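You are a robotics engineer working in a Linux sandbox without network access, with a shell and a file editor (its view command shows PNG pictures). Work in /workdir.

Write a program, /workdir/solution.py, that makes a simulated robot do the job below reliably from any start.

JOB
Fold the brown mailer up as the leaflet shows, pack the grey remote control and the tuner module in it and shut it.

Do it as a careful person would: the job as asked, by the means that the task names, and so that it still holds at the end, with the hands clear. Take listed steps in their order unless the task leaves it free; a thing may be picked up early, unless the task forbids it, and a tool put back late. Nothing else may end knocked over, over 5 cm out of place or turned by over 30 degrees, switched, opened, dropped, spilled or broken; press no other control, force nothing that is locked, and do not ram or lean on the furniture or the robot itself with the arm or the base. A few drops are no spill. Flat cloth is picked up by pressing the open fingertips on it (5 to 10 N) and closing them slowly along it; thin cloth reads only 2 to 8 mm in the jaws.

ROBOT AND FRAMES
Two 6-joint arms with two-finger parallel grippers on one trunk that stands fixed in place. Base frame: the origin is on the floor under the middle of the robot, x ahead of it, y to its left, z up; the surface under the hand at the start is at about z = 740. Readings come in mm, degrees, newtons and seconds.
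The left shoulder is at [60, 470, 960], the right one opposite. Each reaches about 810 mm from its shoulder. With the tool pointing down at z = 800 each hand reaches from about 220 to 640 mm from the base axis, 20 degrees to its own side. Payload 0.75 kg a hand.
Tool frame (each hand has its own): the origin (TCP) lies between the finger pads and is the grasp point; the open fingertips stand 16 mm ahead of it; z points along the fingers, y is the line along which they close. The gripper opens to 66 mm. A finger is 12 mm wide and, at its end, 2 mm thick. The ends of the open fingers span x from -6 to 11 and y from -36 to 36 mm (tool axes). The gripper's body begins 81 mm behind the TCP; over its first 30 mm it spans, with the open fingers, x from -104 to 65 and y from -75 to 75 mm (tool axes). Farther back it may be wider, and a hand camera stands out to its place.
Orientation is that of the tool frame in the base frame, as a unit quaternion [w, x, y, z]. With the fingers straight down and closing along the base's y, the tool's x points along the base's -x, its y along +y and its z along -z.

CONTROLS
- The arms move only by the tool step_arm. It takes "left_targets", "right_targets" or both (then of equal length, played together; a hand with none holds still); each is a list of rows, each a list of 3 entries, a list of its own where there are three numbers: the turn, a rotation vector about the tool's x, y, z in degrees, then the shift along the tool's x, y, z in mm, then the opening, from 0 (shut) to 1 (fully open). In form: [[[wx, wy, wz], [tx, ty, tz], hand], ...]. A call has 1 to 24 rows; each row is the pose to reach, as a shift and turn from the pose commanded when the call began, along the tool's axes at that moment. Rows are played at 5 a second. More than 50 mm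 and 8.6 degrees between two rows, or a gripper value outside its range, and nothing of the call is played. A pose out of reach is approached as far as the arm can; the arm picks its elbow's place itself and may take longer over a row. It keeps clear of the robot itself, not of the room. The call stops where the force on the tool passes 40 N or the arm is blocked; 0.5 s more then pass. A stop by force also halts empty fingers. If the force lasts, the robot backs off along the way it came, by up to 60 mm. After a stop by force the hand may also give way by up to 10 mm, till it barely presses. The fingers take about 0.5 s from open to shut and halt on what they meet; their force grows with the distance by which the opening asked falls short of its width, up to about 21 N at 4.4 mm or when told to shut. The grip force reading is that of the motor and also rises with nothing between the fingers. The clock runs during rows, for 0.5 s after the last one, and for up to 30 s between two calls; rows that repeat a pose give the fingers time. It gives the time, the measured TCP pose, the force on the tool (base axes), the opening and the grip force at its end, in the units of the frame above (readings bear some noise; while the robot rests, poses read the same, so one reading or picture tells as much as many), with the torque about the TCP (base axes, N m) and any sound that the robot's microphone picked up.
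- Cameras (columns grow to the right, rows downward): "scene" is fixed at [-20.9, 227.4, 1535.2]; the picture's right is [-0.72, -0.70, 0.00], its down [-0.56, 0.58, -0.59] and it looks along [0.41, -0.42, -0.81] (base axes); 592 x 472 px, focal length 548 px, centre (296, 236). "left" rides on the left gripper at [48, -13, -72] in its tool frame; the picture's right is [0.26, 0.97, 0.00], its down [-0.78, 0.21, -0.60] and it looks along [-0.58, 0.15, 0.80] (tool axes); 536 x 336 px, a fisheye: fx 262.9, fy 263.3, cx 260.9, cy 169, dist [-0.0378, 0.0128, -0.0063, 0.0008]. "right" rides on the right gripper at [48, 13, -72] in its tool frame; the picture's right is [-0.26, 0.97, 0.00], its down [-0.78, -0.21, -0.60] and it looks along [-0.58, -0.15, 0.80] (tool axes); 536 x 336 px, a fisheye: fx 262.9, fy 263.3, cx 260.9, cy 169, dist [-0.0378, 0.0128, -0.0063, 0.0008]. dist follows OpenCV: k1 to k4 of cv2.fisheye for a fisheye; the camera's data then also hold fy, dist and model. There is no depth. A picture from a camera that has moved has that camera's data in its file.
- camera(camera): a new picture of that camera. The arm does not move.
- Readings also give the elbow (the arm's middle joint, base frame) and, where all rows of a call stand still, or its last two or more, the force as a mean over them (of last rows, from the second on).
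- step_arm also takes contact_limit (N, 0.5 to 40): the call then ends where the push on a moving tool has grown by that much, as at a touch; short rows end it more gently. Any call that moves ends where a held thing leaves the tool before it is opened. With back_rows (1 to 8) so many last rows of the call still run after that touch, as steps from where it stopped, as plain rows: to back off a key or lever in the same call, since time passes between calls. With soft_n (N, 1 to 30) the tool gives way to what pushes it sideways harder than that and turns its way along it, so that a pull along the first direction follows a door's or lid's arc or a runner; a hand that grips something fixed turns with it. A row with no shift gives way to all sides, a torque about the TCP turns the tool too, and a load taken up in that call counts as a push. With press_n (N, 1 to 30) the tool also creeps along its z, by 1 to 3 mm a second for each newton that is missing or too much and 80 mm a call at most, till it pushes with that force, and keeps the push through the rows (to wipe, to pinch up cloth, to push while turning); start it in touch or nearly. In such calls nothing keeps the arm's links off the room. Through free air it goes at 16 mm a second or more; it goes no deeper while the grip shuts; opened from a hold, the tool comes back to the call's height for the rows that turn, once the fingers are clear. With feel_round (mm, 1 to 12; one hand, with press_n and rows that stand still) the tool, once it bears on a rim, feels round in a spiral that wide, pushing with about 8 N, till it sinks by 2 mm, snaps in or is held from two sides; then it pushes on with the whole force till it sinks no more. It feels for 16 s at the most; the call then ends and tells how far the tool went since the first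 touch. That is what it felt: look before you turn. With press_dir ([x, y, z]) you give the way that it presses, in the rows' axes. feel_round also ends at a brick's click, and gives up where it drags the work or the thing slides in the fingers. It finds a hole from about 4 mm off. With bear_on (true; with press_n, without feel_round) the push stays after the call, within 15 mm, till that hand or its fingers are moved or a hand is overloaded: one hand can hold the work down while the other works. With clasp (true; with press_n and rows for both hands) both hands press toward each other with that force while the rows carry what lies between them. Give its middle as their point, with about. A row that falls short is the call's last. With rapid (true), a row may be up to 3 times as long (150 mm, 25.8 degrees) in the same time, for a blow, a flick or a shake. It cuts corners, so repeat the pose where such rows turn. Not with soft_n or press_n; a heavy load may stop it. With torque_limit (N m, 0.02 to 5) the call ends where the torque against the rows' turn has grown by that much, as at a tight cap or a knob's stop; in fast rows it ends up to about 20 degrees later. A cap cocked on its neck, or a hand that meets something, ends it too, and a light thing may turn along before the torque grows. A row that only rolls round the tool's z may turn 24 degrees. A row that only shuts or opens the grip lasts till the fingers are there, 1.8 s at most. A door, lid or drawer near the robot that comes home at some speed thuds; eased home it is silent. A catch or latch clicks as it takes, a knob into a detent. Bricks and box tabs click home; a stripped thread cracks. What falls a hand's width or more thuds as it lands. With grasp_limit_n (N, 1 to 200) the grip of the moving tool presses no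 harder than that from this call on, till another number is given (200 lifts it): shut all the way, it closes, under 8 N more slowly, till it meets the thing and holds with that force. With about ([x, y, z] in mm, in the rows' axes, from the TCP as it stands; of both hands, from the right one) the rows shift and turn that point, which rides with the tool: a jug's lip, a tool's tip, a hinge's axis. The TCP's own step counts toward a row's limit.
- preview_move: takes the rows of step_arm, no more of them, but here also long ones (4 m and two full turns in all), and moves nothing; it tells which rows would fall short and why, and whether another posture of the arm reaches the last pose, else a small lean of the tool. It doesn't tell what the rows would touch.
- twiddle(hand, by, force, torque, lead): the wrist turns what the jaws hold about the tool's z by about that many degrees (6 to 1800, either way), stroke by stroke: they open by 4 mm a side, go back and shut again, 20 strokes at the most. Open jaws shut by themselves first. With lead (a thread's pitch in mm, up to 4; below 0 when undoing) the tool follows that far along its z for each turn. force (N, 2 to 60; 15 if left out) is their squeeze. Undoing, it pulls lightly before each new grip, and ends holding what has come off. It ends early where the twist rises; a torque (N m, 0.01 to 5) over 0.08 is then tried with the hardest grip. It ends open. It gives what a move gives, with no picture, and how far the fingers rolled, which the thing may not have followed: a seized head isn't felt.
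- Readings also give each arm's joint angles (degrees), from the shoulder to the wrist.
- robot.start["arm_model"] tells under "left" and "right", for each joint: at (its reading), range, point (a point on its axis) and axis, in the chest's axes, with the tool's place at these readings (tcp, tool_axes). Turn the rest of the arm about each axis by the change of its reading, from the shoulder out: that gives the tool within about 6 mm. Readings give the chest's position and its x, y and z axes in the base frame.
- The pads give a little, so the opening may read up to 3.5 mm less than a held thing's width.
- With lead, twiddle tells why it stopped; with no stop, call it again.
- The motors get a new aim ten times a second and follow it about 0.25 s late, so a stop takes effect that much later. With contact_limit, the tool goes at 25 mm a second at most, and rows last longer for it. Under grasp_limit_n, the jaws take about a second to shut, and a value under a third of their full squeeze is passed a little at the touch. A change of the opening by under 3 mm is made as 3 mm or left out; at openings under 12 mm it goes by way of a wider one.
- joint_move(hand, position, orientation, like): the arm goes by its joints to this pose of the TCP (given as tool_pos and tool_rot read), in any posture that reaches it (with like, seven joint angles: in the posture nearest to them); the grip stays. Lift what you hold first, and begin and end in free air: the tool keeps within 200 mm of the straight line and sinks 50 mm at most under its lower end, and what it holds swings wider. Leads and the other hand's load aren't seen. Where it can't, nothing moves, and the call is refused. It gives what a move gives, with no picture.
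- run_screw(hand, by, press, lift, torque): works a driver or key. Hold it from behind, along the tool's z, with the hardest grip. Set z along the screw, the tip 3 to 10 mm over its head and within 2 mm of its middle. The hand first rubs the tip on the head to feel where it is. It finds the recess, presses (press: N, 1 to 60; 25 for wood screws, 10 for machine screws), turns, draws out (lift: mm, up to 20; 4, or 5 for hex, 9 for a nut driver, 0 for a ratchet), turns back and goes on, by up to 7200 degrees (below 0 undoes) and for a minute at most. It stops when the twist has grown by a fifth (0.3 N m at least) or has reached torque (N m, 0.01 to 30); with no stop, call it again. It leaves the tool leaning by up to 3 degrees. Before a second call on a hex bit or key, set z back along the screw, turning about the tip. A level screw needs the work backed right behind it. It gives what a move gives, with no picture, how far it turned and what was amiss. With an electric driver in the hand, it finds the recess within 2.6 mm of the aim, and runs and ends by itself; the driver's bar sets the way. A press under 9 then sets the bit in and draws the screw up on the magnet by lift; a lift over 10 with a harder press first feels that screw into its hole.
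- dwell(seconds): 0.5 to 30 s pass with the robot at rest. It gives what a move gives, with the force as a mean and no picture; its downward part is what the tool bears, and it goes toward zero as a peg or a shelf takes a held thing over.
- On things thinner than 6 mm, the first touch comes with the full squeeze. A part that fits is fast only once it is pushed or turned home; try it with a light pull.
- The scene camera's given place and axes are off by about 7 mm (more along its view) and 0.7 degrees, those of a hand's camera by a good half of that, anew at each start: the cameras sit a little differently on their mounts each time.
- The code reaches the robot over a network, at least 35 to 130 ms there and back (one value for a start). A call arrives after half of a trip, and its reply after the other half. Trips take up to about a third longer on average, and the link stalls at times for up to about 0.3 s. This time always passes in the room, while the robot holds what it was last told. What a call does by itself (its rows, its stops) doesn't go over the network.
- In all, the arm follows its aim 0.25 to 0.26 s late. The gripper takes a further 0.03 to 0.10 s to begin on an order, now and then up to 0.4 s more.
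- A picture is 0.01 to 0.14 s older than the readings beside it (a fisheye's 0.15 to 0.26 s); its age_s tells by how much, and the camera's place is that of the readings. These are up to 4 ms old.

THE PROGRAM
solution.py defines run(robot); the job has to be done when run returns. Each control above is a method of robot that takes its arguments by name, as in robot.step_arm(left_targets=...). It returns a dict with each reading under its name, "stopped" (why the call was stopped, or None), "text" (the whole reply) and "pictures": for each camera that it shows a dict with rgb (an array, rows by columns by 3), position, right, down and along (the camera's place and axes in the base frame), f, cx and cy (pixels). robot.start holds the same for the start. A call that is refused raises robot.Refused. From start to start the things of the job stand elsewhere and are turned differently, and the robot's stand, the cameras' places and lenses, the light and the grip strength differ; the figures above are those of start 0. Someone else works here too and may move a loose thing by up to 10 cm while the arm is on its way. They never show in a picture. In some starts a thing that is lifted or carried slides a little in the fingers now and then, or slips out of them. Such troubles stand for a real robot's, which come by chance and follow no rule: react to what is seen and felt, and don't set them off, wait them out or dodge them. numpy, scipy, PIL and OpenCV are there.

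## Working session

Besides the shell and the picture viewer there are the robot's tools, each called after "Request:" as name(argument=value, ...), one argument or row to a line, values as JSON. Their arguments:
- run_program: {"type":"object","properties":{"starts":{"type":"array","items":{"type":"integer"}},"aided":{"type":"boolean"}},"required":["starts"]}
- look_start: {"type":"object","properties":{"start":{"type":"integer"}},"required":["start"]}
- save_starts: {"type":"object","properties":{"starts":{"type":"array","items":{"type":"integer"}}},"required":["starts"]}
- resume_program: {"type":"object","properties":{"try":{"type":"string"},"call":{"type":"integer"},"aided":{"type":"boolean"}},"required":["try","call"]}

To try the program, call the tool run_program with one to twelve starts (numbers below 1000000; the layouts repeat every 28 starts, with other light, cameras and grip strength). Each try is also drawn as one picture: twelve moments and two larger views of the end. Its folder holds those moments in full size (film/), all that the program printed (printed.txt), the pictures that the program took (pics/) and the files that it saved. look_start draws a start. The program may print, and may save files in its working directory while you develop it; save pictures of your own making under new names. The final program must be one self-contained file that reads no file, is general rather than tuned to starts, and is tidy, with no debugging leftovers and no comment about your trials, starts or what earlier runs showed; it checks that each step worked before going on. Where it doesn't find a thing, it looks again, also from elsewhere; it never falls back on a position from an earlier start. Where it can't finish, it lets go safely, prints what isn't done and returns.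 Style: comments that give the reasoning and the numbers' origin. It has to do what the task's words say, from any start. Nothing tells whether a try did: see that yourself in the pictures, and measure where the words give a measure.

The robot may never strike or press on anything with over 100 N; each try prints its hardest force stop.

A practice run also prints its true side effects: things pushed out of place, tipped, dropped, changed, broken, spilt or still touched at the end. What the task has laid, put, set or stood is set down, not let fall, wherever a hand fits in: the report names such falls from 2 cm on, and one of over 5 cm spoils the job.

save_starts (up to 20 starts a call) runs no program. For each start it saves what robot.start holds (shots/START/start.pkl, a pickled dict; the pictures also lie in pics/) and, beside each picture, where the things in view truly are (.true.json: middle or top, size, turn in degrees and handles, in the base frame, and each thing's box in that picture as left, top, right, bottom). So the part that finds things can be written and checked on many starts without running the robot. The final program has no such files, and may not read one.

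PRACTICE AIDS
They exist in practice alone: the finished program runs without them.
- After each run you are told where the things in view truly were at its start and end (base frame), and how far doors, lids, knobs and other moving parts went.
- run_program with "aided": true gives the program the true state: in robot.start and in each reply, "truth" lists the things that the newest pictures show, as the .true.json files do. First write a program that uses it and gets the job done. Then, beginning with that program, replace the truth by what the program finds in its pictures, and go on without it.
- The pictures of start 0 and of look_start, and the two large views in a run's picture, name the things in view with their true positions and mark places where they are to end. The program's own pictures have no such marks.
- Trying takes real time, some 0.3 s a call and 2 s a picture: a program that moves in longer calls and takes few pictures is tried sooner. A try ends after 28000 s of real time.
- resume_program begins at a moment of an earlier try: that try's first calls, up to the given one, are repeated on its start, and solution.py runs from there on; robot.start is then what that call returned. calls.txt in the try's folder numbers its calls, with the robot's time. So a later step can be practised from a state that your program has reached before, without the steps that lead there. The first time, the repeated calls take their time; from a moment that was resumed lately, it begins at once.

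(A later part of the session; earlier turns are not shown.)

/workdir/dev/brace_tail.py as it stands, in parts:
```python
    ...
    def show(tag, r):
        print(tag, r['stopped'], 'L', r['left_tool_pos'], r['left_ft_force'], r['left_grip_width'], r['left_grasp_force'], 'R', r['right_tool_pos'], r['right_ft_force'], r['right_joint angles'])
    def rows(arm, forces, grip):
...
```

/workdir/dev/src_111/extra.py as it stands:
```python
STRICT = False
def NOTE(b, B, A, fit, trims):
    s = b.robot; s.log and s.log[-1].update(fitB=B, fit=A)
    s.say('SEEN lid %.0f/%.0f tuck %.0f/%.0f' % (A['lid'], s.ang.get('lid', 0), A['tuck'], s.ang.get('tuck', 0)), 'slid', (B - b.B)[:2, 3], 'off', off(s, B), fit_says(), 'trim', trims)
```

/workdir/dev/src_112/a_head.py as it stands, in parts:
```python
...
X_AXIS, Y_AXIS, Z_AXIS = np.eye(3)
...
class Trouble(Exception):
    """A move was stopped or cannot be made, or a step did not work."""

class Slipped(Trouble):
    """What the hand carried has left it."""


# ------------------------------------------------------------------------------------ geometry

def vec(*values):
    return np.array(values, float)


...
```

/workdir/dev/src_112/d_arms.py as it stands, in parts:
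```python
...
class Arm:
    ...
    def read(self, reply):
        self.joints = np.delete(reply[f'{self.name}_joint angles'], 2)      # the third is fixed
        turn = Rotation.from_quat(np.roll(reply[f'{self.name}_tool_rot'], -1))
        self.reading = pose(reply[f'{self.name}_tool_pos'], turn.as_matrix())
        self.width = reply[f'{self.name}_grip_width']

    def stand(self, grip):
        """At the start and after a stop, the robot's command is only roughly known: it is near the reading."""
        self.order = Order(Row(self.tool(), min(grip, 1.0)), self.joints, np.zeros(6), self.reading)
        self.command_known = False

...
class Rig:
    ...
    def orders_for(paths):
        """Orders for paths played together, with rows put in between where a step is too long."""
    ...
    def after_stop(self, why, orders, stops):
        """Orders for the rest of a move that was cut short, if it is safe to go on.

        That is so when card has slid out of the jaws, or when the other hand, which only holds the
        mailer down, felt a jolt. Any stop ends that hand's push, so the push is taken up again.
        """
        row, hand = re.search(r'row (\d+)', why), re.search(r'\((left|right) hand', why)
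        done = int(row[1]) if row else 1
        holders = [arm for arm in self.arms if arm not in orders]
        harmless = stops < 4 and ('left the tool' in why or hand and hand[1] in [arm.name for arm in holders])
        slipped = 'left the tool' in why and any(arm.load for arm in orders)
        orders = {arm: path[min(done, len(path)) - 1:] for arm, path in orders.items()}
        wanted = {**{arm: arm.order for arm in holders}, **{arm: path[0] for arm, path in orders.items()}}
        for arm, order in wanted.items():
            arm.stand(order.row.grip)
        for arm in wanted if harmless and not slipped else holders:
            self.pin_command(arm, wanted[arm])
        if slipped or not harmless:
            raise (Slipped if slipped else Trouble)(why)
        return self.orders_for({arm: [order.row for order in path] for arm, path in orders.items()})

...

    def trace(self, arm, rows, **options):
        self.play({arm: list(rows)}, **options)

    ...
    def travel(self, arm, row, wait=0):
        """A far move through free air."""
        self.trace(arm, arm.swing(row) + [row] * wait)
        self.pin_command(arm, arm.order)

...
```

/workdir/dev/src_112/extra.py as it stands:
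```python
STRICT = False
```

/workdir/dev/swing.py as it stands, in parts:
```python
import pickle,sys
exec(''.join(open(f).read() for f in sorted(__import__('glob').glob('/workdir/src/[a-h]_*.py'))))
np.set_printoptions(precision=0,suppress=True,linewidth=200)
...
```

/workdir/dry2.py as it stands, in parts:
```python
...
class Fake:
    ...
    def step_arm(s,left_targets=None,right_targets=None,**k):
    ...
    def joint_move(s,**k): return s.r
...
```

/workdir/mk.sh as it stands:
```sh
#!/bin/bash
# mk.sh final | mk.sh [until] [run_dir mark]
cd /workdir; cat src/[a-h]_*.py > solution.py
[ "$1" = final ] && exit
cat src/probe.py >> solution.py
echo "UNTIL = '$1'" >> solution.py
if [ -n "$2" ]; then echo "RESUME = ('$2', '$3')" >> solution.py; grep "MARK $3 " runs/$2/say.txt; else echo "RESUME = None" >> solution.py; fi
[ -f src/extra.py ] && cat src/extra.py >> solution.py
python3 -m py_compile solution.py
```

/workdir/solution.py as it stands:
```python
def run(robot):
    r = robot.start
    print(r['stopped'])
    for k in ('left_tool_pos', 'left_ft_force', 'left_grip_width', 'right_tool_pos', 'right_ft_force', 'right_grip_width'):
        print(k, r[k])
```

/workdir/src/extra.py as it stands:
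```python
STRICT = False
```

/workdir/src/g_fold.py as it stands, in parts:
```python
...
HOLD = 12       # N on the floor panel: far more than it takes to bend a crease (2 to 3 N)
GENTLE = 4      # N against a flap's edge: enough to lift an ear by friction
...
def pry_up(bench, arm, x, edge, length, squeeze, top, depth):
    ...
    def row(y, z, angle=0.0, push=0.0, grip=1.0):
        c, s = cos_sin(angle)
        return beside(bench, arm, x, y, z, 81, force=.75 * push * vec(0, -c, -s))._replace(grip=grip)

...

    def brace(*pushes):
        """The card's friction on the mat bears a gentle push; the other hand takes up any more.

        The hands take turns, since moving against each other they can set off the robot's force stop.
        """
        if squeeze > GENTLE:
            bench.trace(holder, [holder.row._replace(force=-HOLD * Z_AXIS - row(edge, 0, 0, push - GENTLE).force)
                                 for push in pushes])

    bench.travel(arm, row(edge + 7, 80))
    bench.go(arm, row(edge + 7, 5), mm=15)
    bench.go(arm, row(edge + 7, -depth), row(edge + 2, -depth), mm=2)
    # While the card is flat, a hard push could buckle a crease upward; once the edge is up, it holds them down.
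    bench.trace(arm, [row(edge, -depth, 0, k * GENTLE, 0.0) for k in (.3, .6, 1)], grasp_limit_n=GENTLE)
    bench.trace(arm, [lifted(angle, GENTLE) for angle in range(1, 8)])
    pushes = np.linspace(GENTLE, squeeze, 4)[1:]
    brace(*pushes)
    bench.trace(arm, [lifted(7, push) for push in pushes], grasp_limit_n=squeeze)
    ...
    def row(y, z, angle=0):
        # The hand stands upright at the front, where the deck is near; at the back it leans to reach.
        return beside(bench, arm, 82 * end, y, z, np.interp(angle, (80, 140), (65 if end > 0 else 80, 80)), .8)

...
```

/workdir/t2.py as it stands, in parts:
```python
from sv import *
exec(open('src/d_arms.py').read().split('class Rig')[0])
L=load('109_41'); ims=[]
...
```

Request:
resume_program(
  try="133_start121",
  call=135,
)

```text
start 121: the program ran to its end; ended at 254 s after 0 calls; force stops 0; side effects: mailer is still touched; mailer left inner is still touched; picture: runs/136_start121/film.png
truly, at the start (base frame, mm): brown mailer middle [333.0, 26.0, 741.0], turned -90.0 degrees; grey remote control middle [506.0, -238.0, 749.0], turned 109.0 degrees; brown mailer inside top [337.0, 26.0, 743.0], turned -90.0 degrees; tuner module middle [360.0, 407.0, 748.0], turned 8.0 degrees; brown mailer right wall top middle [333.0, -132.0, 741.0], turned to 0.0 degrees (shut 90.0, open 0.0); brown mailer right outer wall middle [333.0, -98.0, 741.0], turned to -0.0 degrees (shut 90.0, open 0.0); brown mailer right inner wall middle [334.0, -165.0, 741.0], turned to 0.0 degrees (shut 90.0, open 0.0); brown mailer right front ear middle [248.0, -89.0, 741.0], turned to -0.0 degrees (shut 90.0, open 0.0); brown mailer right back ear middle [419.0, -89.0, 741.0], turned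 to 0.0 degrees (shut 90.0, open 0.0); swab tube middle [475.0, 527.0, 785.0], turned -90.0 degrees; brown mailer front wall middle [246.0, 25.0, 741.0], turned to 0.0 degrees (shut 90.0, open 0.0); brown mailer back wall middle [420.0, 26.0, 741.0], turned to -0.0 degrees (shut 90.0, open 0.0); air blower middle [400.0, 527.0, 796.0], turned -90.0 degrees; brown mailer right lid wing middle [506.0, -78.0, 741.0], turned to 0.0 degrees (shut 90.0, open 0.0); screen cleaner middle [550.0, 527.0, 792.0], turned -90.0 degrees; brown mailer left inner wall middle [332.0, 217.0, 741.0], turned to 0.0 degrees (shut 90.0, open 0.0)
truly, at the end (base frame, mm): brown mailer middle [351.0, -10.0, 741.0], turned -91.0 degrees; grey remote control middle [525.0, -262.0, 749.0], turned -176.0 degrees; brown mailer inside top [355.0, -10.0, 743.0], turned -91.0 degrees; tuner module middle [360.0, 407.0, 748.0], turned 8.0 degrees; brown mailer left inner wall middle [353.0, 181.0, 746.0], turned to 0.2 degrees (shut 90.0, open 0.0); brown mailer left wall top middle [353.0, 148.0, 744.0], turned to 0.5 degrees (shut 90.0, open 0.0); brown mailer left outer wall middle [352.0, 114.0, 743.0], turned to 2.4 degrees (shut 90.0, open 0.0); brown mailer right outer wall middle [350.0, -134.0, 741.0], turned to 0.0 degrees (shut 90.0, open 0.0); brown mailer front wall middle [264.0, -9.0, 742.0], turned to 0.0 degrees (shut 90.0, open 0.0); brown mailer back wall middle [438.0, -11.0, 741.0], turned to 0.0 degrees (shut 90.0, open 0.0); brown mailer right front ear middle [264.0, -124.0, 742.0], turned to 0.0 degrees (shut 90.0, open 0.0); brown mailer right wall top middle [349.0, -168.0, 742.0], turned to 0.2 degrees (shut 90.0, open 0.0); brown mailer right back ear middle [436.0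, -126.0, 742.0], turned to 0.0 degrees (shut 90.0, open 0.0); brown mailer left front ear middle [266.0, 84.0, 766.0], turned to 82.5 degrees (shut 90.0, open 0.0); brown mailer left back ear middle [438.0, 82.0, 766.0], turned to 81.7 degrees (shut 90.0, open 0.0); brown mailer right inner wall middle [349.0, -201.0, 742.0], turned to -0.0 degrees (shut 90.0, open 0.0)
truly, parts that move: brown mailer right wall top turns from 90 (shut) to 0 (open) degrees: 0 at the start, 0 to 0.2 on the way, 0.2 at the end; brown mailer right outer wall turns from 90 (shut) to 0 (open) degrees: -0 at the start, -0 to -0 on the way, 0 at the end; brown mailer right inner wall turns from 90 (shut) to 0 (open) degrees: 0 at the start, 0 to 0 on the way, -0 at the end; brown mailer right front ear turns from 90 (shut) to 0 (open) degrees: -0 at the start, -0 to -0 on the way, 0 at the end; brown mailer right back ear turns from 90 (shut) to 0 (open) degrees: 0 at the start, 0 to 0 on the way, 0 at the end; brown mailer front wall turns from 90 (shut) to 0 (open) degrees: 0 at the start, 0 to 0 on the way, 0 at the end; brown mailer back wall turns from 90 (shut) to 0 (open) degrees: -0 at the start, -0 to -0 on the way, 0 at the end; brown mailer right lid wing turns from 90 (shut) to 0 (open) degrees: 0 at the start, 0 to 0 on the way, 0 at the end
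None
left_tool_pos [348.5, 178.7, 766.6]
left_ft_force [0.9, 6.7, -6.7]
left_grip_width 59.5
right_tool_pos [349.3, -62.1, 758.6]
right_ft_force [-1.5, -10.3, 20.5]
right_grip_width 0.0
```

```bash
cd /workdir && cat >> dev/brace_tail.py <<'EOF'
    elif MODE in ('ease', 'ease both'):
        if EASE:
            show('ease', robot.step_arm(right_targets=rows(R, [vec(0, 0, -12), vec(0, 0, -12 + EASE)], 0.0)))
        if MODE == 'ease':
            show('left', robot.step_arm(left_targets=lr, grasp_limit_n=9))
        else:
            show('both', robot.step_arm(left_targets=lr, right_targets=rr, grasp_limit_n=9))
EOF
cat src/[a-d]_*.py dev/brace_tail.py > solution.py; echo "MODE = 'ease'; N = 3; EASE = 4" >> solution.py
```

```text
(no output)
```

Request:
resume_program(
  try="133_start121",
  call=135,
)

```text
start 121: the program ran to its end; ended at 256 s after 2 calls; force stops 0; side effects: mailer is still touched; mailer left inner is still touched; picture: runs/137_start121/film.png
truly, at the start (base frame, mm): brown mailer middle [333.0, 26.0, 741.0], turned -90.0 degrees; grey remote control middle [506.0, -238.0, 749.0], turned 109.0 degrees; brown mailer inside top [337.0, 26.0, 743.0], turned -90.0 degrees; tuner module middle [360.0, 407.0, 748.0], turned 8.0 degrees; brown mailer right wall top middle [333.0, -132.0, 741.0], turned to 0.0 degrees (shut 90.0, open 0.0); brown mailer right outer wall middle [333.0, -98.0, 741.0], turned to -0.0 degrees (shut 90.0, open 0.0); brown mailer right inner wall middle [334.0, -165.0, 741.0], turned to 0.0 degrees (shut 90.0, open 0.0); brown mailer right front ear middle [248.0, -89.0, 741.0], turned to -0.0 degrees (shut 90.0, open 0.0); brown mailer right back ear middle [419.0, -89.0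, 741.0], turned to 0.0 degrees (shut 90.0, open 0.0); swab tube middle [475.0, 527.0, 785.0], turned -90.0 degrees; brown mailer front wall middle [246.0, 25.0, 741.0], turned to 0.0 degrees (shut 90.0, open 0.0); brown mailer back wall middle [420.0, 26.0, 741.0], turned to -0.0 degrees (shut 90.0, open 0.0); air blower middle [400.0, 527.0, 796.0], turned -90.0 degrees; brown mailer right lid wing middle [506.0, -78.0, 741.0], turned to 0.0 degrees (shut 90.0, open 0.0); screen cleaner middle [550.0, 527.0, 792.0], turned -90.0 degrees; brown mailer left inner wall middle [332.0, 217.0, 741.0], turned to 0.0 degrees (shut 90.0, open 0.0)
truly, at the end (base frame, mm): brown mailer middle [352.0, -15.0, 741.0], turned -90.0 degrees; grey remote control middle [525.0, -262.0, 749.0], turned -176.0 degrees; brown mailer inside top [356.0, -15.0, 743.0], turned -90.0 degrees; tuner module middle [360.0, 407.0, 748.0], turned 8.0 degrees; brown mailer left inner wall middle [352.0, 176.0, 746.0], turned to 1.0 degrees (shut 90.0, open 0.0); brown mailer left wall top middle [352.0, 143.0, 744.0], turned to 1.3 degrees (shut 90.0, open 0.0); brown mailer left outer wall middle [352.0, 109.0, 743.0], turned to 2.0 degrees (shut 90.0, open 0.0); brown mailer right outer wall middle [351.0, -139.0, 742.0], turned to 0.5 degrees (shut 90.0, open 0.0); brown mailer front wall middle [265.0, -14.0, 742.0], turned to 0.2 degrees (shut 90.0, open 0.0); brown mailer back wall middle [439.0, -15.0, 742.0], turned to 0.0 degrees (shut 90.0, open 0.0); brown mailer right front ear middle [265.0, -129.0, 742.0], turned to 0.0 degrees (shut 90.0, open 0.0); brown mailer right back ear middle [437.0, -130.0, 742.0], turned to 0.0 degrees (shut 90.0, open 0.0); brown mailer right wall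 top middle [351.0, -173.0, 742.0], turned to 0.1 degrees (shut 90.0, open 0.0); brown mailer left front ear middle [266.0, 79.0, 766.0], turned to 82.4 degrees (shut 90.0, open 0.0); brown mailer left back ear middle [438.0, 78.0, 766.0], turned to 81.5 degrees (shut 90.0, open 0.0); brown mailer right inner wall middle [351.0, -206.0, 742.0], turned to -0.0 degrees (shut 90.0, open 0.0)
truly, parts that move: brown mailer right wall top turns from 90 (shut) to 0 (open) degrees: 0 at the start, 0 to 0.2 on the way, 0.1 at the end; brown mailer right outer wall turns from 90 (shut) to 0 (open) degrees: -0 at the start, -0 to 0.5 on the way, 0.5 at the end; brown mailer right inner wall turns from 90 (shut) to 0 (open) degrees: 0 at the start, 0 to 0 on the way, -0 at the end; brown mailer right front ear turns from 90 (shut) to 0 (open) degrees: -0 at the start, -0 to -0 on the way, 0 at the end; brown mailer right back ear turns from 90 (shut) to 0 (open) degrees: 0 at the start, 0 to 0 on the way, 0 at the end; brown mailer front wall turns from 90 (shut) to 0 (open) degrees: 0 at the start, 0 to 0.2 on the way, 0.2 at the end; brown mailer back wall turns from 90 (shut) to 0 (open) degrees: -0 at the start, -0 to -0 on the way, 0 at the end; brown mailer right lid wing turns from 90 (shut) to 0 (open) degrees: 0 at the start, 0 to 0 on the way, 0 at the end
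start None L [348.5, 178.7, 766.6] [0.9, 6.7, -6.7] 59.5 4.2 R [349.3, -62.1, 758.6] [-1.5, -10.3, 20.5] [47.0, 37.5, 0.0, 102.4, 49.5, 26.0, 92.8]
ease None L [348.5, 178.7, 766.8] [0.6, 5.9, -5.8] 59.5 3.6 R [349.0, -61.5, 758.8] [-1.7, -9.5, 13.6] [47.0, 37.5, 0.0, 102.4, 50.1, 26.0, 93.0]
left None L [348.5, 176.6, 767.7] [2.3, 10.7, -4.0] 55.2 6.1 R [349.3, -61.4, 758.9] [-2.1, -9.7, 11.9] [47.0, 37.5, 0.0, 102.3, 50.2, 26.0, 93.0]
```

```bash
cd /workdir && cat src/[a-d]_*.py dev/brace_tail.py > solution.py; echo "MODE = 'ease both'; N = 3; EASE = 4" >> solution.py
```

```text
(no output)
```

Request:
resume_program(
  try="121_start132",
  call=153,
)

```text
start 132: the program ran to its end; ended at 289 s after 2 calls; force stops 0; side effects: mailer is still touched; mailer left inner is still touched; picture: runs/138_start132/film.png
truly, at the start (base frame, mm): brown mailer middle [378.0, -158.0, 741.0], turned -57.0 degrees; grey remote control middle [566.0, -400.0, 749.0], turned 11.0 degrees; brown mailer inside top [381.0, -156.0, 743.0], turned -57.0 degrees; tuner module middle [533.0, 161.0, 748.0], turned 36.0 degrees; brown mailer right front ear middle [369.0, -301.0, 741.0], turned to -0.0 degrees (shut 90.0, open 0.0); brown mailer right outer wall middle [445.0, -262.0, 741.0], turned to -0.0 degrees (shut 90.0, open 0.0); brown mailer right wall top middle [464.0, -290.0, 741.0], turned to 0.0 degrees (shut 90.0, open 0.0); brown mailer right inner wall middle [482.0, -318.0, 741.0], turned to 0.0 degrees (shut 90.0, open 0.0); caddy middle [480.0, 483.0, 754.0], turned -90.0 degrees; brown mailer front wall middle [305.0, -205.0, 741.0], turned to 0.0 degrees (shut 90.0, open 0.0); brown mailer right back ear middle [512.0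, -208.0, 741.0], turned to 0.0 degrees (shut 90.0, open 0.0); brown mailer back wall middle [451.0, -111.0, 741.0], turned to -0.0 degrees (shut 90.0, open 0.0); lens brush middle [375.0, 327.0, 789.0], turned -90.0 degrees; air blower middle [450.0, 327.0, 796.0], turned -90.0 degrees; brown mailer left front ear middle [243.0, -109.0, 741.0], turned to -0.0 degrees (shut 90.0, open 0.0); brown mailer right lid wing middle [580.0, -151.0, 741.0], turned to 0.0 degrees (shut 90.0, open 0.0)
truly, at the end (base frame, mm): brown mailer middle [384.0, -27.0, 741.0], turned -87.0 degrees; grey remote control middle [570.0, -420.0, 749.0], turned -5.0 degrees; brown mailer inside top [388.0, -27.0, 743.0], turned -87.0 degrees; tuner module middle [554.0, 201.0, 748.0], turned 6.0 degrees; brown mailer left inner wall middle [374.0, 164.0, 746.0], turned to 1.3 degrees (shut 90.0, open 0.0); brown mailer left wall top middle [376.0, 131.0, 744.0], turned to 1.5 degrees (shut 90.0, open 0.0); brown mailer left outer wall middle [377.0, 97.0, 742.0], turned to 1.8 degrees (shut 90.0, open 0.0); brown mailer right outer wall middle [390.0, -151.0, 742.0], turned to 0.7 degrees (shut 90.0, open 0.0); brown mailer front wall middle [297.0, -31.0, 742.0], turned to 0.2 degrees (shut 90.0, open 0.0); brown mailer back wall middle [471.0, -22.0, 742.0], turned to 0.0 degrees (shut 90.0, open 0.0); brown mailer right front ear middle [304.0, -146.0, 742.0], turned to 0.2 degrees (shut 90.0, open 0.0); brown mailer right back ear middle [475.0, -137.0, 742.0], turned to 0.3 degrees (shut 90.0, open 0.0); brown mailer right wall top middle [391.0, -184.0, 742.0], turned to 0.2 degrees (shut 90.0, open 0.0); brown mailer left front ear middle [293.0, 62.0, 766.0], turned to 82.3 degrees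 (shut 90.0, open 0.0); brown mailer left back ear middle [464.0, 71.0, 766.0], turned to 81.0 degrees (shut 90.0, open 0.0); brown mailer right inner wall middle [393.0, -218.0, 743.0], turned to -0.0 degrees (shut 90.0, open 0.0)
truly, parts that move: brown mailer right front ear turns from 90 (shut) to 0 (open) degrees: -0 at the start, -0 to 0.2 on the way, 0.2 at the end; brown mailer right outer wall turns from 90 (shut) to 0 (open) degrees: -0 at the start, -0 to 0.7 on the way, 0.7 at the end; brown mailer right wall top turns from 90 (shut) to 0 (open) degrees: 0 at the start, 0 to 0.4 on the way, 0.2 at the end; brown mailer right inner wall turns from 90 (shut) to 0 (open) degrees: 0 at the start, 0 to 0 on the way, -0 at the end; brown mailer front wall turns from 90 (shut) to 0 (open) degrees: 0 at the start, 0 to 0.2 on the way, 0.2 at the end; brown mailer right back ear turns from 90 (shut) to 0 (open) degrees: 0 at the start, 0 to 0.3 on the way, 0.3 at the end; brown mailer back wall turns from 90 (shut) to 0 (open) degrees: -0 at the start, -0 to -0 on the way, 0 at the end; brown mailer left front ear turns from 90 (shut) to 0 (open) degrees: -0 at the start, -0 to 82.7 on the way, 82.3 at the end
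start None L [380.0, 182.4, 765.6] [2.0, 7.5, -6.0] 58.7 3.8 R [379.4, -59.5, 758.7] [-3.3, -4.4, 21.6] [44.4, 40.4, 0.0, 95.9, 44.6, 29.9, 94.1]
ease None L [380.0, 182.4, 765.8] [1.6, 6.5, -5.8] 58.9 3.5 R [379.5, -59.6, 758.7] [-3.7, -3.8, 16.5] [44.3, 40.5, 0.0, 95.9, 45.1, 30.1, 94.0]
both None L [374.6, 173.1, 767.8] [0.9, 10.7, -4.3] 50.1 4.9 R [380.8, -57.5, 759.4] [1.2, -6.9, 12.5] [44.3, 40.5, 0.0, 95.9, 46.4, 29.6, 94.0]
```

```bash
cd /workdir && cat src/[a-d]_*.py dev/brace_tail.py > solution.py; echo "MODE = 'ease'; N = 3; EASE = -3" >> solution.py
```

```text
(no output)
```

Request:
resume_program(
  try="133_start121",
  call=135,
)

```text
start 121: the program ran to its end; ended at 256 s after 2 calls; force stops 0; side effects: mailer is still touched; mailer left inner is still touched; picture: runs/139_start121/film.png
truly, at the start (base frame, mm): brown mailer middle [333.0, 26.0, 741.0], turned -90.0 degrees; grey remote control middle [506.0, -238.0, 749.0], turned 109.0 degrees; brown mailer inside top [337.0, 26.0, 743.0], turned -90.0 degrees; tuner module middle [360.0, 407.0, 748.0], turned 8.0 degrees; brown mailer right wall top middle [333.0, -132.0, 741.0], turned to 0.0 degrees (shut 90.0, open 0.0); brown mailer right outer wall middle [333.0, -98.0, 741.0], turned to -0.0 degrees (shut 90.0, open 0.0); brown mailer right inner wall middle [334.0, -165.0, 741.0], turned to 0.0 degrees (shut 90.0, open 0.0); brown mailer right front ear middle [248.0, -89.0, 741.0], turned to -0.0 degrees (shut 90.0, open 0.0); brown mailer right back ear middle [419.0, -89.0, 741.0], turned to 0.0 degrees (shut 90.0, open 0.0); swab tube middle [475.0, 527.0, 785.0], turned -90.0 degrees; brown mailer front wall middle [246.0, 25.0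, 741.0], turned to 0.0 degrees (shut 90.0, open 0.0); brown mailer back wall middle [420.0, 26.0, 741.0], turned to -0.0 degrees (shut 90.0, open 0.0); air blower middle [400.0, 527.0, 796.0], turned -90.0 degrees; brown mailer right lid wing middle [506.0, -78.0, 741.0], turned to 0.0 degrees (shut 90.0, open 0.0); screen cleaner middle [550.0, 527.0, 792.0], turned -90.0 degrees; brown mailer left inner wall middle [332.0, 217.0, 741.0], turned to 0.0 degrees (shut 90.0, open 0.0)
truly, at the end (base frame, mm): brown mailer middle [351.0, -10.0, 741.0], turned -91.0 degrees; grey remote control middle [525.0, -262.0, 749.0], turned -176.0 degrees; brown mailer inside top [355.0, -10.0, 743.0], turned -91.0 degrees; tuner module middle [360.0, 407.0, 748.0], turned 8.0 degrees; brown mailer left inner wall middle [353.0, 181.0, 746.0], turned to 0.3 degrees (shut 90.0, open 0.0); brown mailer left wall top middle [353.0, 148.0, 744.0], turned to 0.8 degrees (shut 90.0, open 0.0); brown mailer left outer wall middle [352.0, 114.0, 743.0], turned to 2.5 degrees (shut 90.0, open 0.0); brown mailer right outer wall middle [350.0, -134.0, 741.0], turned to 0.0 degrees (shut 90.0, open 0.0); brown mailer front wall middle [264.0, -9.0, 742.0], turned to 0.0 degrees (shut 90.0, open 0.0); brown mailer back wall middle [438.0, -11.0, 741.0], turned to 0.0 degrees (shut 90.0, open 0.0); brown mailer right front ear middle [264.0, -124.0, 742.0], turned to 0.0 degrees (shut 90.0, open 0.0); brown mailer right wall top middle [349.0, -168.0, 742.0], turned to 0.2 degrees (shut 90.0, open 0.0); brown mailer right back ear middle [436.0, -126.0, 742.0], turned to 0.0 degrees (shut 90.0, open 0.0); brown mailer left front ear middle [266.0, 84.0, 766.0], turned to 82.5 degrees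 (shut 90.0, open 0.0); brown mailer left back ear middle [438.0, 82.0, 766.0], turned to 81.7 degrees (shut 90.0, open 0.0); brown mailer right inner wall middle [349.0, -201.0, 742.0], turned to -0.0 degrees (shut 90.0, open 0.0)
truly, parts that move: brown mailer right wall top turns from 90 (shut) to 0 (open) degrees: 0 at the start, 0 to 0.2 on the way, 0.2 at the end; brown mailer right outer wall turns from 90 (shut) to 0 (open) degrees: -0 at the start, -0 to -0 on the way, 0 at the end; brown mailer right inner wall turns from 90 (shut) to 0 (open) degrees: 0 at the start, 0 to 0 on the way, -0 at the end; brown mailer right front ear turns from 90 (shut) to 0 (open) degrees: -0 at the start, -0 to -0 on the way, 0 at the end; brown mailer right back ear turns from 90 (shut) to 0 (open) degrees: 0 at the start, 0 to 0 on the way, 0 at the end; brown mailer front wall turns from 90 (shut) to 0 (open) degrees: 0 at the start, 0 to 0 on the way, 0 at the end; brown mailer back wall turns from 90 (shut) to 0 (open) degrees: -0 at the start, -0 to -0 on the way, 0 at the end; brown mailer right lid wing turns from 90 (shut) to 0 (open) degrees: 0 at the start, 0 to 0 on the way, 0 at the end
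start None L [348.5, 178.7, 766.6] [0.9, 6.7, -6.7] 59.5 4.2 R [349.3, -62.1, 758.6] [-1.5, -10.3, 20.5] [47.0, 37.5, 0.0, 102.4, 49.5, 26.0, 92.8]
ease None L [348.6, 178.7, 766.8] [0.9, 6.1, -5.8] 59.5 3.8 R [349.3, -62.1, 758.5] [-2.3, -8.9, 22.4] [47.0, 37.5, 0.0, 102.4, 49.8, 25.9, 92.6]
left None L [349.2, 179.2, 767.4] [3.1, 13.7, -1.9] 58.0 8.9 R [349.4, -62.3, 758.5] [-1.5, -11.2, 23.1] [47.0, 37.5, 0.0, 102.4, 49.7, 25.9, 92.6]
```

```bash
cd /workdir && cat src/[a-d]_*.py dev/brace_tail.py > solution.py; echo "MODE = 'ease both'; N = 3; EASE = -3" >> solution.py
```

```text
(no output)
```

Request:
resume_program(
  try="121_start132",
  call=153,
)

```text
start 132: the program ran to its end; ended at 288 s after 2 calls; force stops 1, the hardest at 40 N; side effects: none; picture: runs/140_start132/film.png
truly, at the start (base frame, mm): brown mailer middle [378.0, -158.0, 741.0], turned -57.0 degrees; grey remote control middle [566.0, -400.0, 749.0], turned 11.0 degrees; brown mailer inside top [381.0, -156.0, 743.0], turned -57.0 degrees; tuner module middle [533.0, 161.0, 748.0], turned 36.0 degrees; brown mailer right front ear middle [369.0, -301.0, 741.0], turned to -0.0 degrees (shut 90.0, open 0.0); brown mailer right outer wall middle [445.0, -262.0, 741.0], turned to -0.0 degrees (shut 90.0, open 0.0); brown mailer right wall top middle [464.0, -290.0, 741.0], turned to 0.0 degrees (shut 90.0, open 0.0); brown mailer right inner wall middle [482.0, -318.0, 741.0], turned to 0.0 degrees (shut 90.0, open 0.0); caddy middle [480.0, 483.0, 754.0], turned -90.0 degrees; brown mailer front wall middle [305.0, -205.0, 741.0], turned to 0.0 degrees (shut 90.0, open 0.0); brown mailer right back ear middle [512.0, -208.0, 741.0], turned to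 0.0 degrees (shut 90.0, open 0.0); brown mailer back wall middle [451.0, -111.0, 741.0], turned to -0.0 degrees (shut 90.0, open 0.0); lens brush middle [375.0, 327.0, 789.0], turned -90.0 degrees; air blower middle [450.0, 327.0, 796.0], turned -90.0 degrees; brown mailer left front ear middle [243.0, -109.0, 741.0], turned to -0.0 degrees (shut 90.0, open 0.0); brown mailer right lid wing middle [580.0, -151.0, 741.0], turned to 0.0 degrees (shut 90.0, open 0.0)
truly, at the end (base frame, mm): brown mailer middle [384.0, -18.0, 741.0], turned -88.0 degrees; grey remote control middle [570.0, -420.0, 749.0], turned -5.0 degrees; brown mailer inside top [388.0, -17.0, 743.0], turned -88.0 degrees; tuner module middle [554.0, 201.0, 748.0], turned 6.0 degrees; brown mailer left inner wall middle [378.0, 174.0, 744.0], turned to 0.3 degrees (shut 90.0, open 0.0); brown mailer left wall top middle [379.0, 140.0, 743.0], turned to 0.6 degrees (shut 90.0, open 0.0); brown mailer left outer wall middle [380.0, 106.0, 742.0], turned to 0.9 degrees (shut 90.0, open 0.0); brown mailer right outer wall middle [387.0, -141.0, 742.0], turned to 0.2 degrees (shut 90.0, open 0.0); brown mailer front wall middle [297.0, -20.0, 742.0], turned to 0.4 degrees (shut 90.0, open 0.0); brown mailer back wall middle [471.0, -15.0, 742.0], turned to 0.0 degrees (shut 90.0, open 0.0); brown mailer right front ear middle [301.0, -135.0, 742.0], turned to 0.0 degrees (shut 90.0, open 0.0); brown mailer right wall top middle [388.0, -175.0, 742.0], turned to 0.3 degrees (shut 90.0, open 0.0); brown mailer right back ear middle [473.0, -130.0, 742.0], turned to 0.0 degrees (shut 90.0, open 0.0); brown mailer left back ear middle [467.0, 79.0, 766.0], turned to 81.2 degrees (shut 90.0, open 0.0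); brown mailer left front ear middle [295.0, 73.0, 766.0], turned to 82.6 degrees (shut 90.0, open 0.0); brown mailer right inner wall middle [389.0, -209.0, 742.0], turned to 0.0 degrees (shut 90.0, open 0.0)
truly, parts that move: brown mailer right front ear turns from 90 (shut) to 0 (open) degrees: -0 at the start, -0 to -0 on the way, 0 at the end; brown mailer right outer wall turns from 90 (shut) to 0 (open) degrees: -0 at the start, -0 to 0.2 on the way, 0.2 at the end; brown mailer right wall top turns from 90 (shut) to 0 (open) degrees: 0 at the start, 0 to 0.4 on the way, 0.3 at the end; brown mailer right inner wall turns from 90 (shut) to 0 (open) degrees: 0 at the start, 0 to 0 on the way, 0 at the end; brown mailer front wall turns from 90 (shut) to 0 (open) degrees: 0 at the start, 0 to 0.4 on the way, 0.4 at the end; brown mailer right back ear turns from 90 (shut) to 0 (open) degrees: 0 at the start, 0 to 0 on the way, 0 at the end; brown mailer back wall turns from 90 (shut) to 0 (open) degrees: -0 at the start, -0 to -0 on the way, 0 at the end; brown mailer left front ear turns from 90 (shut) to 0 (open) degrees: -0 at the start, -0 to 82.7 on the way, 82.6 at the end
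start None L [380.0, 182.4, 765.6] [2.0, 7.5, -6.0] 58.7 3.8 R [379.4, -59.5, 758.7] [-3.3, -4.4, 21.6] [44.4, 40.4, 0.0, 95.9, 44.6, 29.9, 94.1]
ease None L [380.0, 182.3, 765.9] [1.5, 6.4, -5.7] 58.7 3.4 R [379.3, -59.6, 758.7] [0.6, 1.5, 21.8] [44.5, 40.4, 0.0, 95.9, 44.4, 29.9, 93.7]
both stopped in row 3 (right hand): the force on the tool passed its limit at 40 N (the readings are from after the stop); the commanded pose is now the measured one L [379.6, 180.3, 766.6] [-0.2, -0.2, 0.8] 55.7 0.1 R [379.3, -60.1, 759.4] [-0.1, -1.2, 0.6] [44.3, 40.3, 0.0, 96.0, 45.0, 30.0, 94.0]
```

```bash
cd /workdir && grep -n "Slipped" src/*.py dry2.py | cut -c1-140; python3 - <<'EOF'
p='src/d_arms.py'
s=open(p).read()
old=s[s.index("        harmless = stops < 4 and"):s.index("    def trace(self, arm, rows, **options):")]
new='''        if 'left the tool' in why:
            harmless = not any(arm.load for arm in orders)
        else:
            harmless = hand and hand[1] in [arm.name for arm in holders]
        orders = {arm: path[min(done, len(path)) - 1:] for arm, path in orders.items()}
        wanted = {**{arm: arm.order for arm in holders}, **{arm: path[0] for arm, path in orders.items()}}
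        for arm, order in wanted.items():
            arm.stand(order.row.grip)
        if harmless and stops < 4 and all(self.pin_command(*each) for each in wanted.items()):
            return self.orders_for({arm: [order.row for order in path] for arm, path in orders.items()})
        for arm in holders:
            self.pin_command(arm, wanted[arm])
        raise Trouble(why)

    def pin_command(self, arm, order):
        """step_arm only takes steps from a command that it does not tell; joint_move sets it outright.

        Returns False if that move was stopped in its turn.
        """
        if arm.command_known:
            return True
        turn = np.roll(Rotation.from_matrix(order.command[:3, :3]).as_quat(), 1)
        try:
            reply = self.robot.joint_move(hand=arm.name, position=order.command[:3, 3].tolist(),
                                          orientation=turn.tolist(), like=np.insert(arm.joints, 2, 0).tolist())
        except self.robot.Refused:
            return True     # the next far move tries again
        for each in self.arms:
            each.read(reply)
            if reply['stopped']:
                each.stand(each.row.grip)
        if not reply['stopped']:
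            arm.order, arm.command_known = order, True
        return not reply['stopped']

'''
s=s.replace(old,new)
open(p,'w').write(s)

p='src/a_head.py'
s=open(p).read()
s=s.replace('''class Slipped(Trouble):
    """What the hand carried has left it."""


''','')
open(p,'w').write(s)

p='src/f_setup.py'
import glob
for p in glob.glob('src/[a-h]_*.py'):
    s=open(p).read()
    if 'Slipped' in s:
        open(p,'w').write(s.replace('Slipped','Trouble'))

p='src/g_fold.py'
s=open(p).read()
old=s[s.index("    def brace(*pushes):"):s.index("    bench.travel(arm, row(edge + 7, 80))")]
new='''    def brace(*pushes):
        """The card's friction on the mat bears a gentle push; the other hand takes up any more.

        It also presses harder, so that the card does not slip from under it. The hands take turns,
        since a move can go on after a jolt on a hand at rest (see after_stop).
        """
        if squeeze > GENTLE:
            bench.trace(holder, [holder.row._replace(force=-(HOLD + .6 * more) * Z_AXIS - row(edge, 0, 0, more).force)
                                 for more in vec(*pushes) - GENTLE])

'''
s=s.replace(old,new)
open(p,'w').write(s)
EOF
grep -n "Slipped" src/*.py; sed -n '/def after_stop/,/def trace/p' src/d_arms.py; cat src/c_vision.py
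```

```text
src/a_head.py:31:class Slipped(Trouble):
src/d_arms.py:231:            raise (Slipped if slipped else Trouble)(why)
src/f_setup.py:104:        raise Slipped(f'the {arm.load} slipped')
    def after_stop(self, why, orders, stops):
        """Orders for the rest of a move that was cut short, if it is safe to go on.

        That is so when card has slid out of the jaws, or when the other hand, which only holds the
        mailer down, felt a jolt. Any stop ends that hand's push, so the push is taken up again.
        """
        row, hand = re.search(r'row (\d+)', why), re.search(r'\((left|right) hand', why)
        done = int(row[1]) if row else 1
        holders = [arm for arm in self.arms if arm not in orders]
        if 'left the tool' in why:
            harmless = not any(arm.load for arm in orders)
        else:
            harmless = hand and hand[1] in [arm.name for arm in holders]
        orders = {arm: path[min(done, len(path)) - 1:] for arm, path in orders.items()}
        wanted = {**{arm: arm.order for arm in holders}, **{arm: path[0] for arm, path in orders.items()}}
        for arm, order in wanted.items():
            arm.stand(order.row.grip)
        if harmless and stops < 4 and all(self.pin_command(*each) for each in wanted.items()):
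            return self.orders_for({arm: [order.row for order in path] for arm, path in orders.items()})
        for arm in holders:
            self.pin_command(arm, wanted[arm])
        raise Trouble(why)

    def pin_command(self, arm, order):
        """step_arm only takes steps from a command that it does not tell; joint_move sets it outright.

        Returns False if that move was stopped in its turn.
        """
        if arm.command_known:
            return True
        turn = np.roll(Rotation.from_matrix(order.command[:3, :3]).as_quat(), 1)
        try:
            reply = self.robot.joint_move(hand=arm.name, position=order.command[:3, 3].tolist(),
                                          orientation=turn.tolist(), like=np.insert(arm.joints, 2, 0).tolist())
        except self.robot.Refused:
            return True     # the next far move tries again
        for each in self.arms:
            each.read(reply)
            if reply['stopped']:
                each.stand(each.row.grip)
        if not reply['stopped']:
            arm.order, arm.command_known = order, True
        return not reply['stopped']

    def trace(self, arm, rows, **options):
# -------------------------------------------------------------------------------------- vision

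def ramp(value, zero, one):
    return np.clip((value - zero) / (one - zero), 0, 1).astype(np.float32)


def sample(image, uv):
    return map_coordinates(image, [uv[..., 1], uv[..., 0]], order=1)


def stated_pose(picture):
    """A camera's pose as the picture gives it (its axes are rounded, hence the SVD)."""
    U, _, V = np.linalg.svd(np.c_[picture['right'], picture['down'], picture['along']])
    return pose(picture['position'], U @ V)


class View:
    """A picture, its camera's pose, and how much each pixel looks like card, mat or grey."""

    def __init__(self, picture, camera, fingers=()):
        self.picture, self.camera = picture, camera
        self.shape = picture['rgb'].shape[:2]
        # Ratios of the channels do not change with shade. The green mat is in every picture and
        # serves as the white balance: its log ratios are taken to be -0.19 and 0.19.
        rgb = cv2.GaussianBlur(picture['rgb'].astype(np.float32), (0, 0), .8) + 4
        red, yellow = np.log(rgb[..., 0] / rgb[..., 1]), np.log(rgb[..., 1] / rgb[..., 2])
        light = rgb.max(-1)
        green = (red < -.1) & (yellow > .03) & (light > 40)
        mat_light = 100.0
        if green.sum() > 1500:
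            red -= np.median(red[green]) + .19
            yellow -= np.median(yellow[green]) - .19
            mat_light = np.median(light[green])
        # Then grey things lie near (0.04, 0.02) and card near (0.15, 0.26). In a bright picture card
        # clips in red, and then in green; what is lost is put back along the line between those two.
        yellow *= 1 + .6 * ramp(rgb[..., 1], 250, 258)
        red += ramp(rgb[..., 0], 243, 255) * np.maximum(.04 + .45 * yellow - red, 0)
        brown = .4 * red + .9 * yellow
        # The corners of a fisheye's picture are black, and the fingers hide a part.
        seen = cv2.circle(np.zeros(self.shape, np.uint8), (int(picture['cx']), int(picture['cy'])),
                          int(1.05 * picture['f']), 1, -1)
        for finger in fingers:
            cv2.fillConvexPoly(seen, cv2.convexHull(self.lens(finger).astype(np.int32)), 0)
        self.seen = cv2.erode(seen, np.ones((7, 7), np.uint8)).astype(np.float32)
        # Very dark pixels have no hue to speak of, nor have those burnt out by a glint.
        hued = ramp(light, 25, 45) * ramp(rgb.min(-1), 245, 215) * self.seen
        self.mat = ramp(red, 0, -.09) * ramp(light / mat_light, 2.1, 1.7) * hued
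        self.green = self.mat * ramp(yellow, -.05, .05)
        self.card = ramp(brown, .11, .18) * ramp(red, 0, .06) * hued        # the bare table counts too
        self.ground = np.maximum(self.mat, self.card)
        self.grey = (self.seen - self.ground) * ramp(light / mat_light, .75, 1.05)
        self.card_only = self.card - np.maximum(self.mat, self.grey)
        self.warmth = rgb @ np.float32((2, -1, -1))

    def lens(self, points):
        """Pixels of points given in the camera's axes."""
        p = self.picture
        side = np.hypot(points[..., 0], points[..., 1]) + 1e-9
        if 'dist' in p:
            angle = np.minimum(np.arctan2(side, points[..., 2]), 1.6)
            scale = angle * np.polyval([*p['dist'][::-1], 1], angle ** 2) / side
        else:
            scale = 1 / np.maximum(points[..., 2], 1)
        return points[..., :2] * scale[..., None] * (p['f'], p.get('fy', p['f'])) + (p['cx'], p['cy'])

    def project(self, points):
        return self.lens(apply(inv(self.camera), points))

    def cover(self, polygons):
        """Mask of the pixels that polygons (in pixels) cover."""
        mask = np.zeros(self.shape, np.uint8)
        for polygon in polygons:
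            cv2.fillPoly(mask, [np.round(polygon * 16).astype(np.int32)], 1, shift=4)
        return mask


class Plan:
    """A grid over the part of the table that the arms reach, to look at pictures from above."""
    CELL = 3.0
    X0, Y0 = 120.0, -620.0
    X, Y = np.meshgrid(np.arange(X0, 800, CELL), np.arange(Y0, 560, CELL))

    @classmethod
    def of(cls, view, image, height):
        points = np.stack([cls.X, cls.Y, np.full(cls.X.shape, TABLE + height)], -1)
        return sample(image, view.project(points)).astype(np.float32)

    @classmethod
    def mean(cls, views, layer, height):
        """A layer, averaged over the views that show each cell; 0 where none does."""
        return (sum(cls.of(view, layer(view), height) for view in views)
                / np.maximum(sum(cls.of(view, view.seen, height) for view in views), 1))

    @classmethod
    def cover(cls, polygons, grow=0):
        mask = np.zeros(cls.X.shape, np.uint8)
        for polygon in polygons:
            cv2.fillPoly(mask, [np.round((polygon[:, :2] - (cls.X0, cls.Y0)) / cls.CELL).astype(np.int32)], 1)
        return cls.grown(mask, grow)

    @classmethod
    def grown(cls, mask, by):
        return cv2.distanceTransform((mask == 0).astype(np.uint8), cv2.DIST_L2, 5) * cls.CELL <= by

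    @classmethod
    def filled(cls, mask, by):
        """The mask without its holes and notches of up to that radius."""
        return ~cls.grown(~cls.grown(mask, by), by)

    @classmethod
    def search(cls, evidence, polygons, yaws, rim, allowed=True):
        """Best place of a flat shape: the evidence is to be 1 within it and -1 in a band round it.

        rim gives the band's inner and outer distance. Returns a score of at most 1, and the pose.
        """
        n = int((max(norm(p[:, :2], axis=1).max() for p in polygons) + rim[1]) / cls.CELL) + 1
        best = (-1.0, None)
        for yaw in yaws:
            shape = np.zeros((2 * n + 1, 2 * n + 1), np.uint8)
            for p in polygons:
                cv2.fillPoly(shape, [np.round((p @ rot(Z_AXIS, yaw).T)[:, :2] / cls.CELL + n).astype(np.int32)], 1)
            band = cls.grown(shape, rim[1]) & ~cls.grown(shape, rim[0])
            kernel = np.float32(shape / shape.sum() - band / band.sum()) / 2
            score = cv2.filter2D(evidence, -1, kernel, borderType=cv2.BORDER_CONSTANT) * allowed
            at = np.unravel_index(score.argmax(), score.shape)
            if score[at] > best[0]:
                best = (float(score[at]), on_table(cls.X[at], cls.Y[at], yaw))
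        return best


def find_blank(view):
    """Score and rough pose of the flat blank; hidden parts count neither for nor against it."""
    evidence = Plan.of(view, view.card - view.mat, CARD)
    return Plan.search(evidence, mailer_faces(np.eye(4), {})[::2], range(-180, 180, 5), (0, 25))


def match_outline(view, polygons, inside, outside, contrast, reach):
    """Pair the silhouette of polygons (in pixels) with steps from inside to outside in the picture.

    Returns the indices of the paired points, their outward normals, their distances from the
    step, and how many silhouette points were in view.
    """
    mask = view.cover(polygons).astype(np.float32)
    uv = np.concatenate(polygons)
    along = np.concatenate([np.roll(p, -1, 0) - np.roll(p, 1, 0) for p in polygons])
    normal = along[:, ::-1] * (1, -1) / (norm(along, axis=1, keepdims=True) + 1e-9)
    normal *= np.where(sample(mask, uv + 2 * normal) > .5, -1, 1)[:, None]
    keep = (sample(view.seen, uv + 3 * normal) > .9) & (sample(view.seen, uv - 3 * normal) > .9)
    keep &= (sample(mask, uv - 1.5 * normal) > .9) & (sample(mask, uv - 3 * normal) > .9)
    keep &= (sample(mask, uv + 1.3 * normal) < .3) & (sample(mask, uv + 4 * normal) < .1)
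    index = np.flatnonzero(keep)
    offsets = np.arange(-reach, reach + .1, .5)
    line = uv[index, None] + normal[index, None] * np.arange(-reach - 3, reach + 3.1, .5)[:, None]
    a, b, c = (sample(image, line) for image in (inside, outside, contrast))
    n = len(offsets)
    step = (a[:, :n] + a[:, 2:n + 2]) * (b[:, 10:n + 10] + b[:, 12:]) / 4
    slope = c[:, 4:n + 4] - c[:, 8:n + 8]
    best = np.argmax(step * slope * np.exp(-(offsets / reach) ** 2), 1).clip(1, n - 2)
    rows = np.arange(len(index))
    before, peak, after = (slope[rows, best + k] for k in (-1, 0, 1))
    distance = offsets[best] + (.25 * (before - after) / np.minimum(before - 2 * peak + after, -1e-6)).clip(-.5, .5)
    good = (step[rows, best] > .4) & (peak > 0)
    return index[good], normal[index[good]], distance[good], len(index)


class Fit:
    """Bends a model onto its silhouette in a picture (robust Gauss-Newton with a prior).

    model(x) gives polygons in the camera's axes; sigma is how far each x may be from zero;
    reaches are the search distances, in pixels, of the rounds.
    """

    def __init__(self, view, model, sigma, evidence, reaches):
        sigma = np.asarray(sigma, float)
        self.x, self.count, self.share, self.error = np.zeros(len(sigma)), 0, 0.0, np.inf
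        for reach in reaches:
            polygons = [view.lens(p) for p in model(self.x)]
            index, normal, distance, in_view = match_outline(view, polygons, *evidence, reach)
            if len(index) < 12:
                self.count = 0
                return
            uv = np.concatenate(polygons)[index]
            J = np.stack([((view.lens(np.concatenate(model(self.x + d))[index]) - uv) * normal).sum(1) / .05
                          for d in .05 * np.eye(len(sigma))], 1)
            # Neighbouring points err together, so each counts as if it were several times worse.
            scale, step = max(reach / 5, .6), np.zeros(len(sigma))
            for _ in range(8):
                weight = 1 / (1 + ((J @ step - distance) / scale) ** 2) / (2 * scale) ** 2
                self.information = J.T * weight @ J
                step = np.linalg.solve(self.information + np.diag(sigma ** -2),
                                       J.T @ (weight * distance) - self.x / sigma ** 2)
            self.x = self.x + step
            miss = abs(J @ step - distance)
            self.count, self.error = int((miss < 1.5).sum()), float(np.median(miss))
            self.share = self.count / in_view

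    def spread(self):
        """How uncertain each x is from the picture alone."""
        return np.sqrt(np.diag(inv(self.information + 1e-4 * np.eye(len(self.x)))))


def card_evidence(view):
    return view.card, np.maximum(view.mat, view.grey), view.warmth


def fit_camera(view, B, rough):
    """Where the camera truly is, from the outline of the flat blank at B."""
    faces = mailer_faces(B, {})
    camera = view.camera
    if rough:
        # An uncalibrated hand is up to 6 degrees and 25 mm off, which looks like 10 degrees.
        points = np.stack([Plan.X, Plan.Y, np.full(Plan.X.shape, TABLE + CARD)], -1)
        blank = Plan.cover(faces)
        inner, outer = blank & Plan.grown(~blank, 12), Plan.grown(blank, 12) & ~blank
        sign = np.r_[np.ones(inner.sum()), -np.ones(outer.sum())][::7]
        points = apply(inv(camera), np.r_[points[inner], points[outer]][::7])
        evidence = view.card - view.mat
        tilts = np.arange(-12, 12.1, 1.5)
        turns = [from_rotvec((a, b, c)) for a in tilts for b in tilts for c in (-6, -3, 0, 3, 6)]
        camera = camera @ pose(R=max(turns, key=lambda R: sample(evidence, view.lens(points @ R)) @ sign))

    def model(x):
        to_camera = inv(camera @ from_six(x))
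        return [apply(to_camera, face) for face in faces]

    fit = Fit(view, model, (20, 20, 20, 6, 6, 6), card_evidence(view), (18, 12, 8, 5, 3, 3))
    return camera @ from_six(fit.x), fit


def overlap(view, B, angles):
    """Pixels of card, less those of anything else, within the mailer's silhouette."""
    mask = view.cover([view.project(face) for face in mailer_faces(B, angles)[::2]])
    return (mask * view.card_only).sum()


def scan_crease(view, B, angles, name, choices):
    """The best of these angles for a crease; a slight pull toward the expected one settles ties."""
    return float(max(choices, key=lambda a: overlap(view, B, {**angles, name: a}) - abs(a - angles.get(name, 0))))


def scan_place(view, B, angles):
    """The best pose for a mailer that may have been moved by 10 cm."""
    shifts = range(-112, 113, 16)
    return max((B @ planar((x, y, yaw)) for x in shifts for y in shifts for yaw in range(-20, 21, 10)),
               key=lambda T: overlap(view, T, angles))


def fit_mailer(view, B, angles, loose, reach=20):
    """Pose and crease angles of the mailer, starting from B and angles.

    loose tells for each crease that may have turned by how many degrees.
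    """
    names = list(loose)

    def state(x):
        return B @ planar(x), {**angles, **{n: angles.get(n, 0.0) + d for n, d in zip(names, x[3:])}}

    def model(x):
        T, turned = state(x)
        return mailer_faces(inv(view.camera) @ T, turned)

    reaches = [r for r in (20, 14, 9, 6, 4, 3, 3) if r <= reach]
    fit = Fit(view, model, [10, 10, 4, *loose.values()], card_evidence(view), reaches)
    return *state(fit.x), fit


def find_block(views, size, allowed, level=0.0):
    """Score and rough pose of a colourless block that lies within the allowed cells of the plan."""
    evidence = Plan.mean(views, lambda view: view.seen - 2 * view.ground, level + size[2])
    # The band begins 8 mm out, because a side of the block shows beside its top.
    return Plan.search(evidence, block_faces(np.eye(4), size)[:1], range(0, 180, 6), (8, 20), allowed)


def fit_block(view, T, size):
    """A colourless block's pose from its outline, starting from T."""
    faces = block_faces(np.eye(4), size)

    def model(x):
        # Blur lets the ground's colour eat into the block, so it may look a little smaller.
        scale = 1 + x[3] / size[0], 1 + x[4] / size[1], 1
        return [apply(inv(view.camera) @ T @ planar(x), face * scale) for face in faces]

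    fit = Fit(view, model, (8, 8, 6, 2, 3), (view.seen - view.ground, view.ground, -view.ground), (12, 8, 5, 4))
    return T @ planar(fit.x), fit
```

```bash
cd /workdir && ./mk.sh prepare_left && MARGIN=25 EDGE=265 python3 dry2.py prepare_left 376 -10 0 | tail -1; sed -i 's/(HOLD + .6 \* more)/(HOLD + 0 * more)/' solution.py && grep -n "0 \* more" solution.py
```

```text
364 calls 876.0 s
1238:            bench.trace(holder, [holder.row._replace(force=-(HOLD + 0 * more) * Z_AXIS - row(edge, 0, 0, more).force)
```

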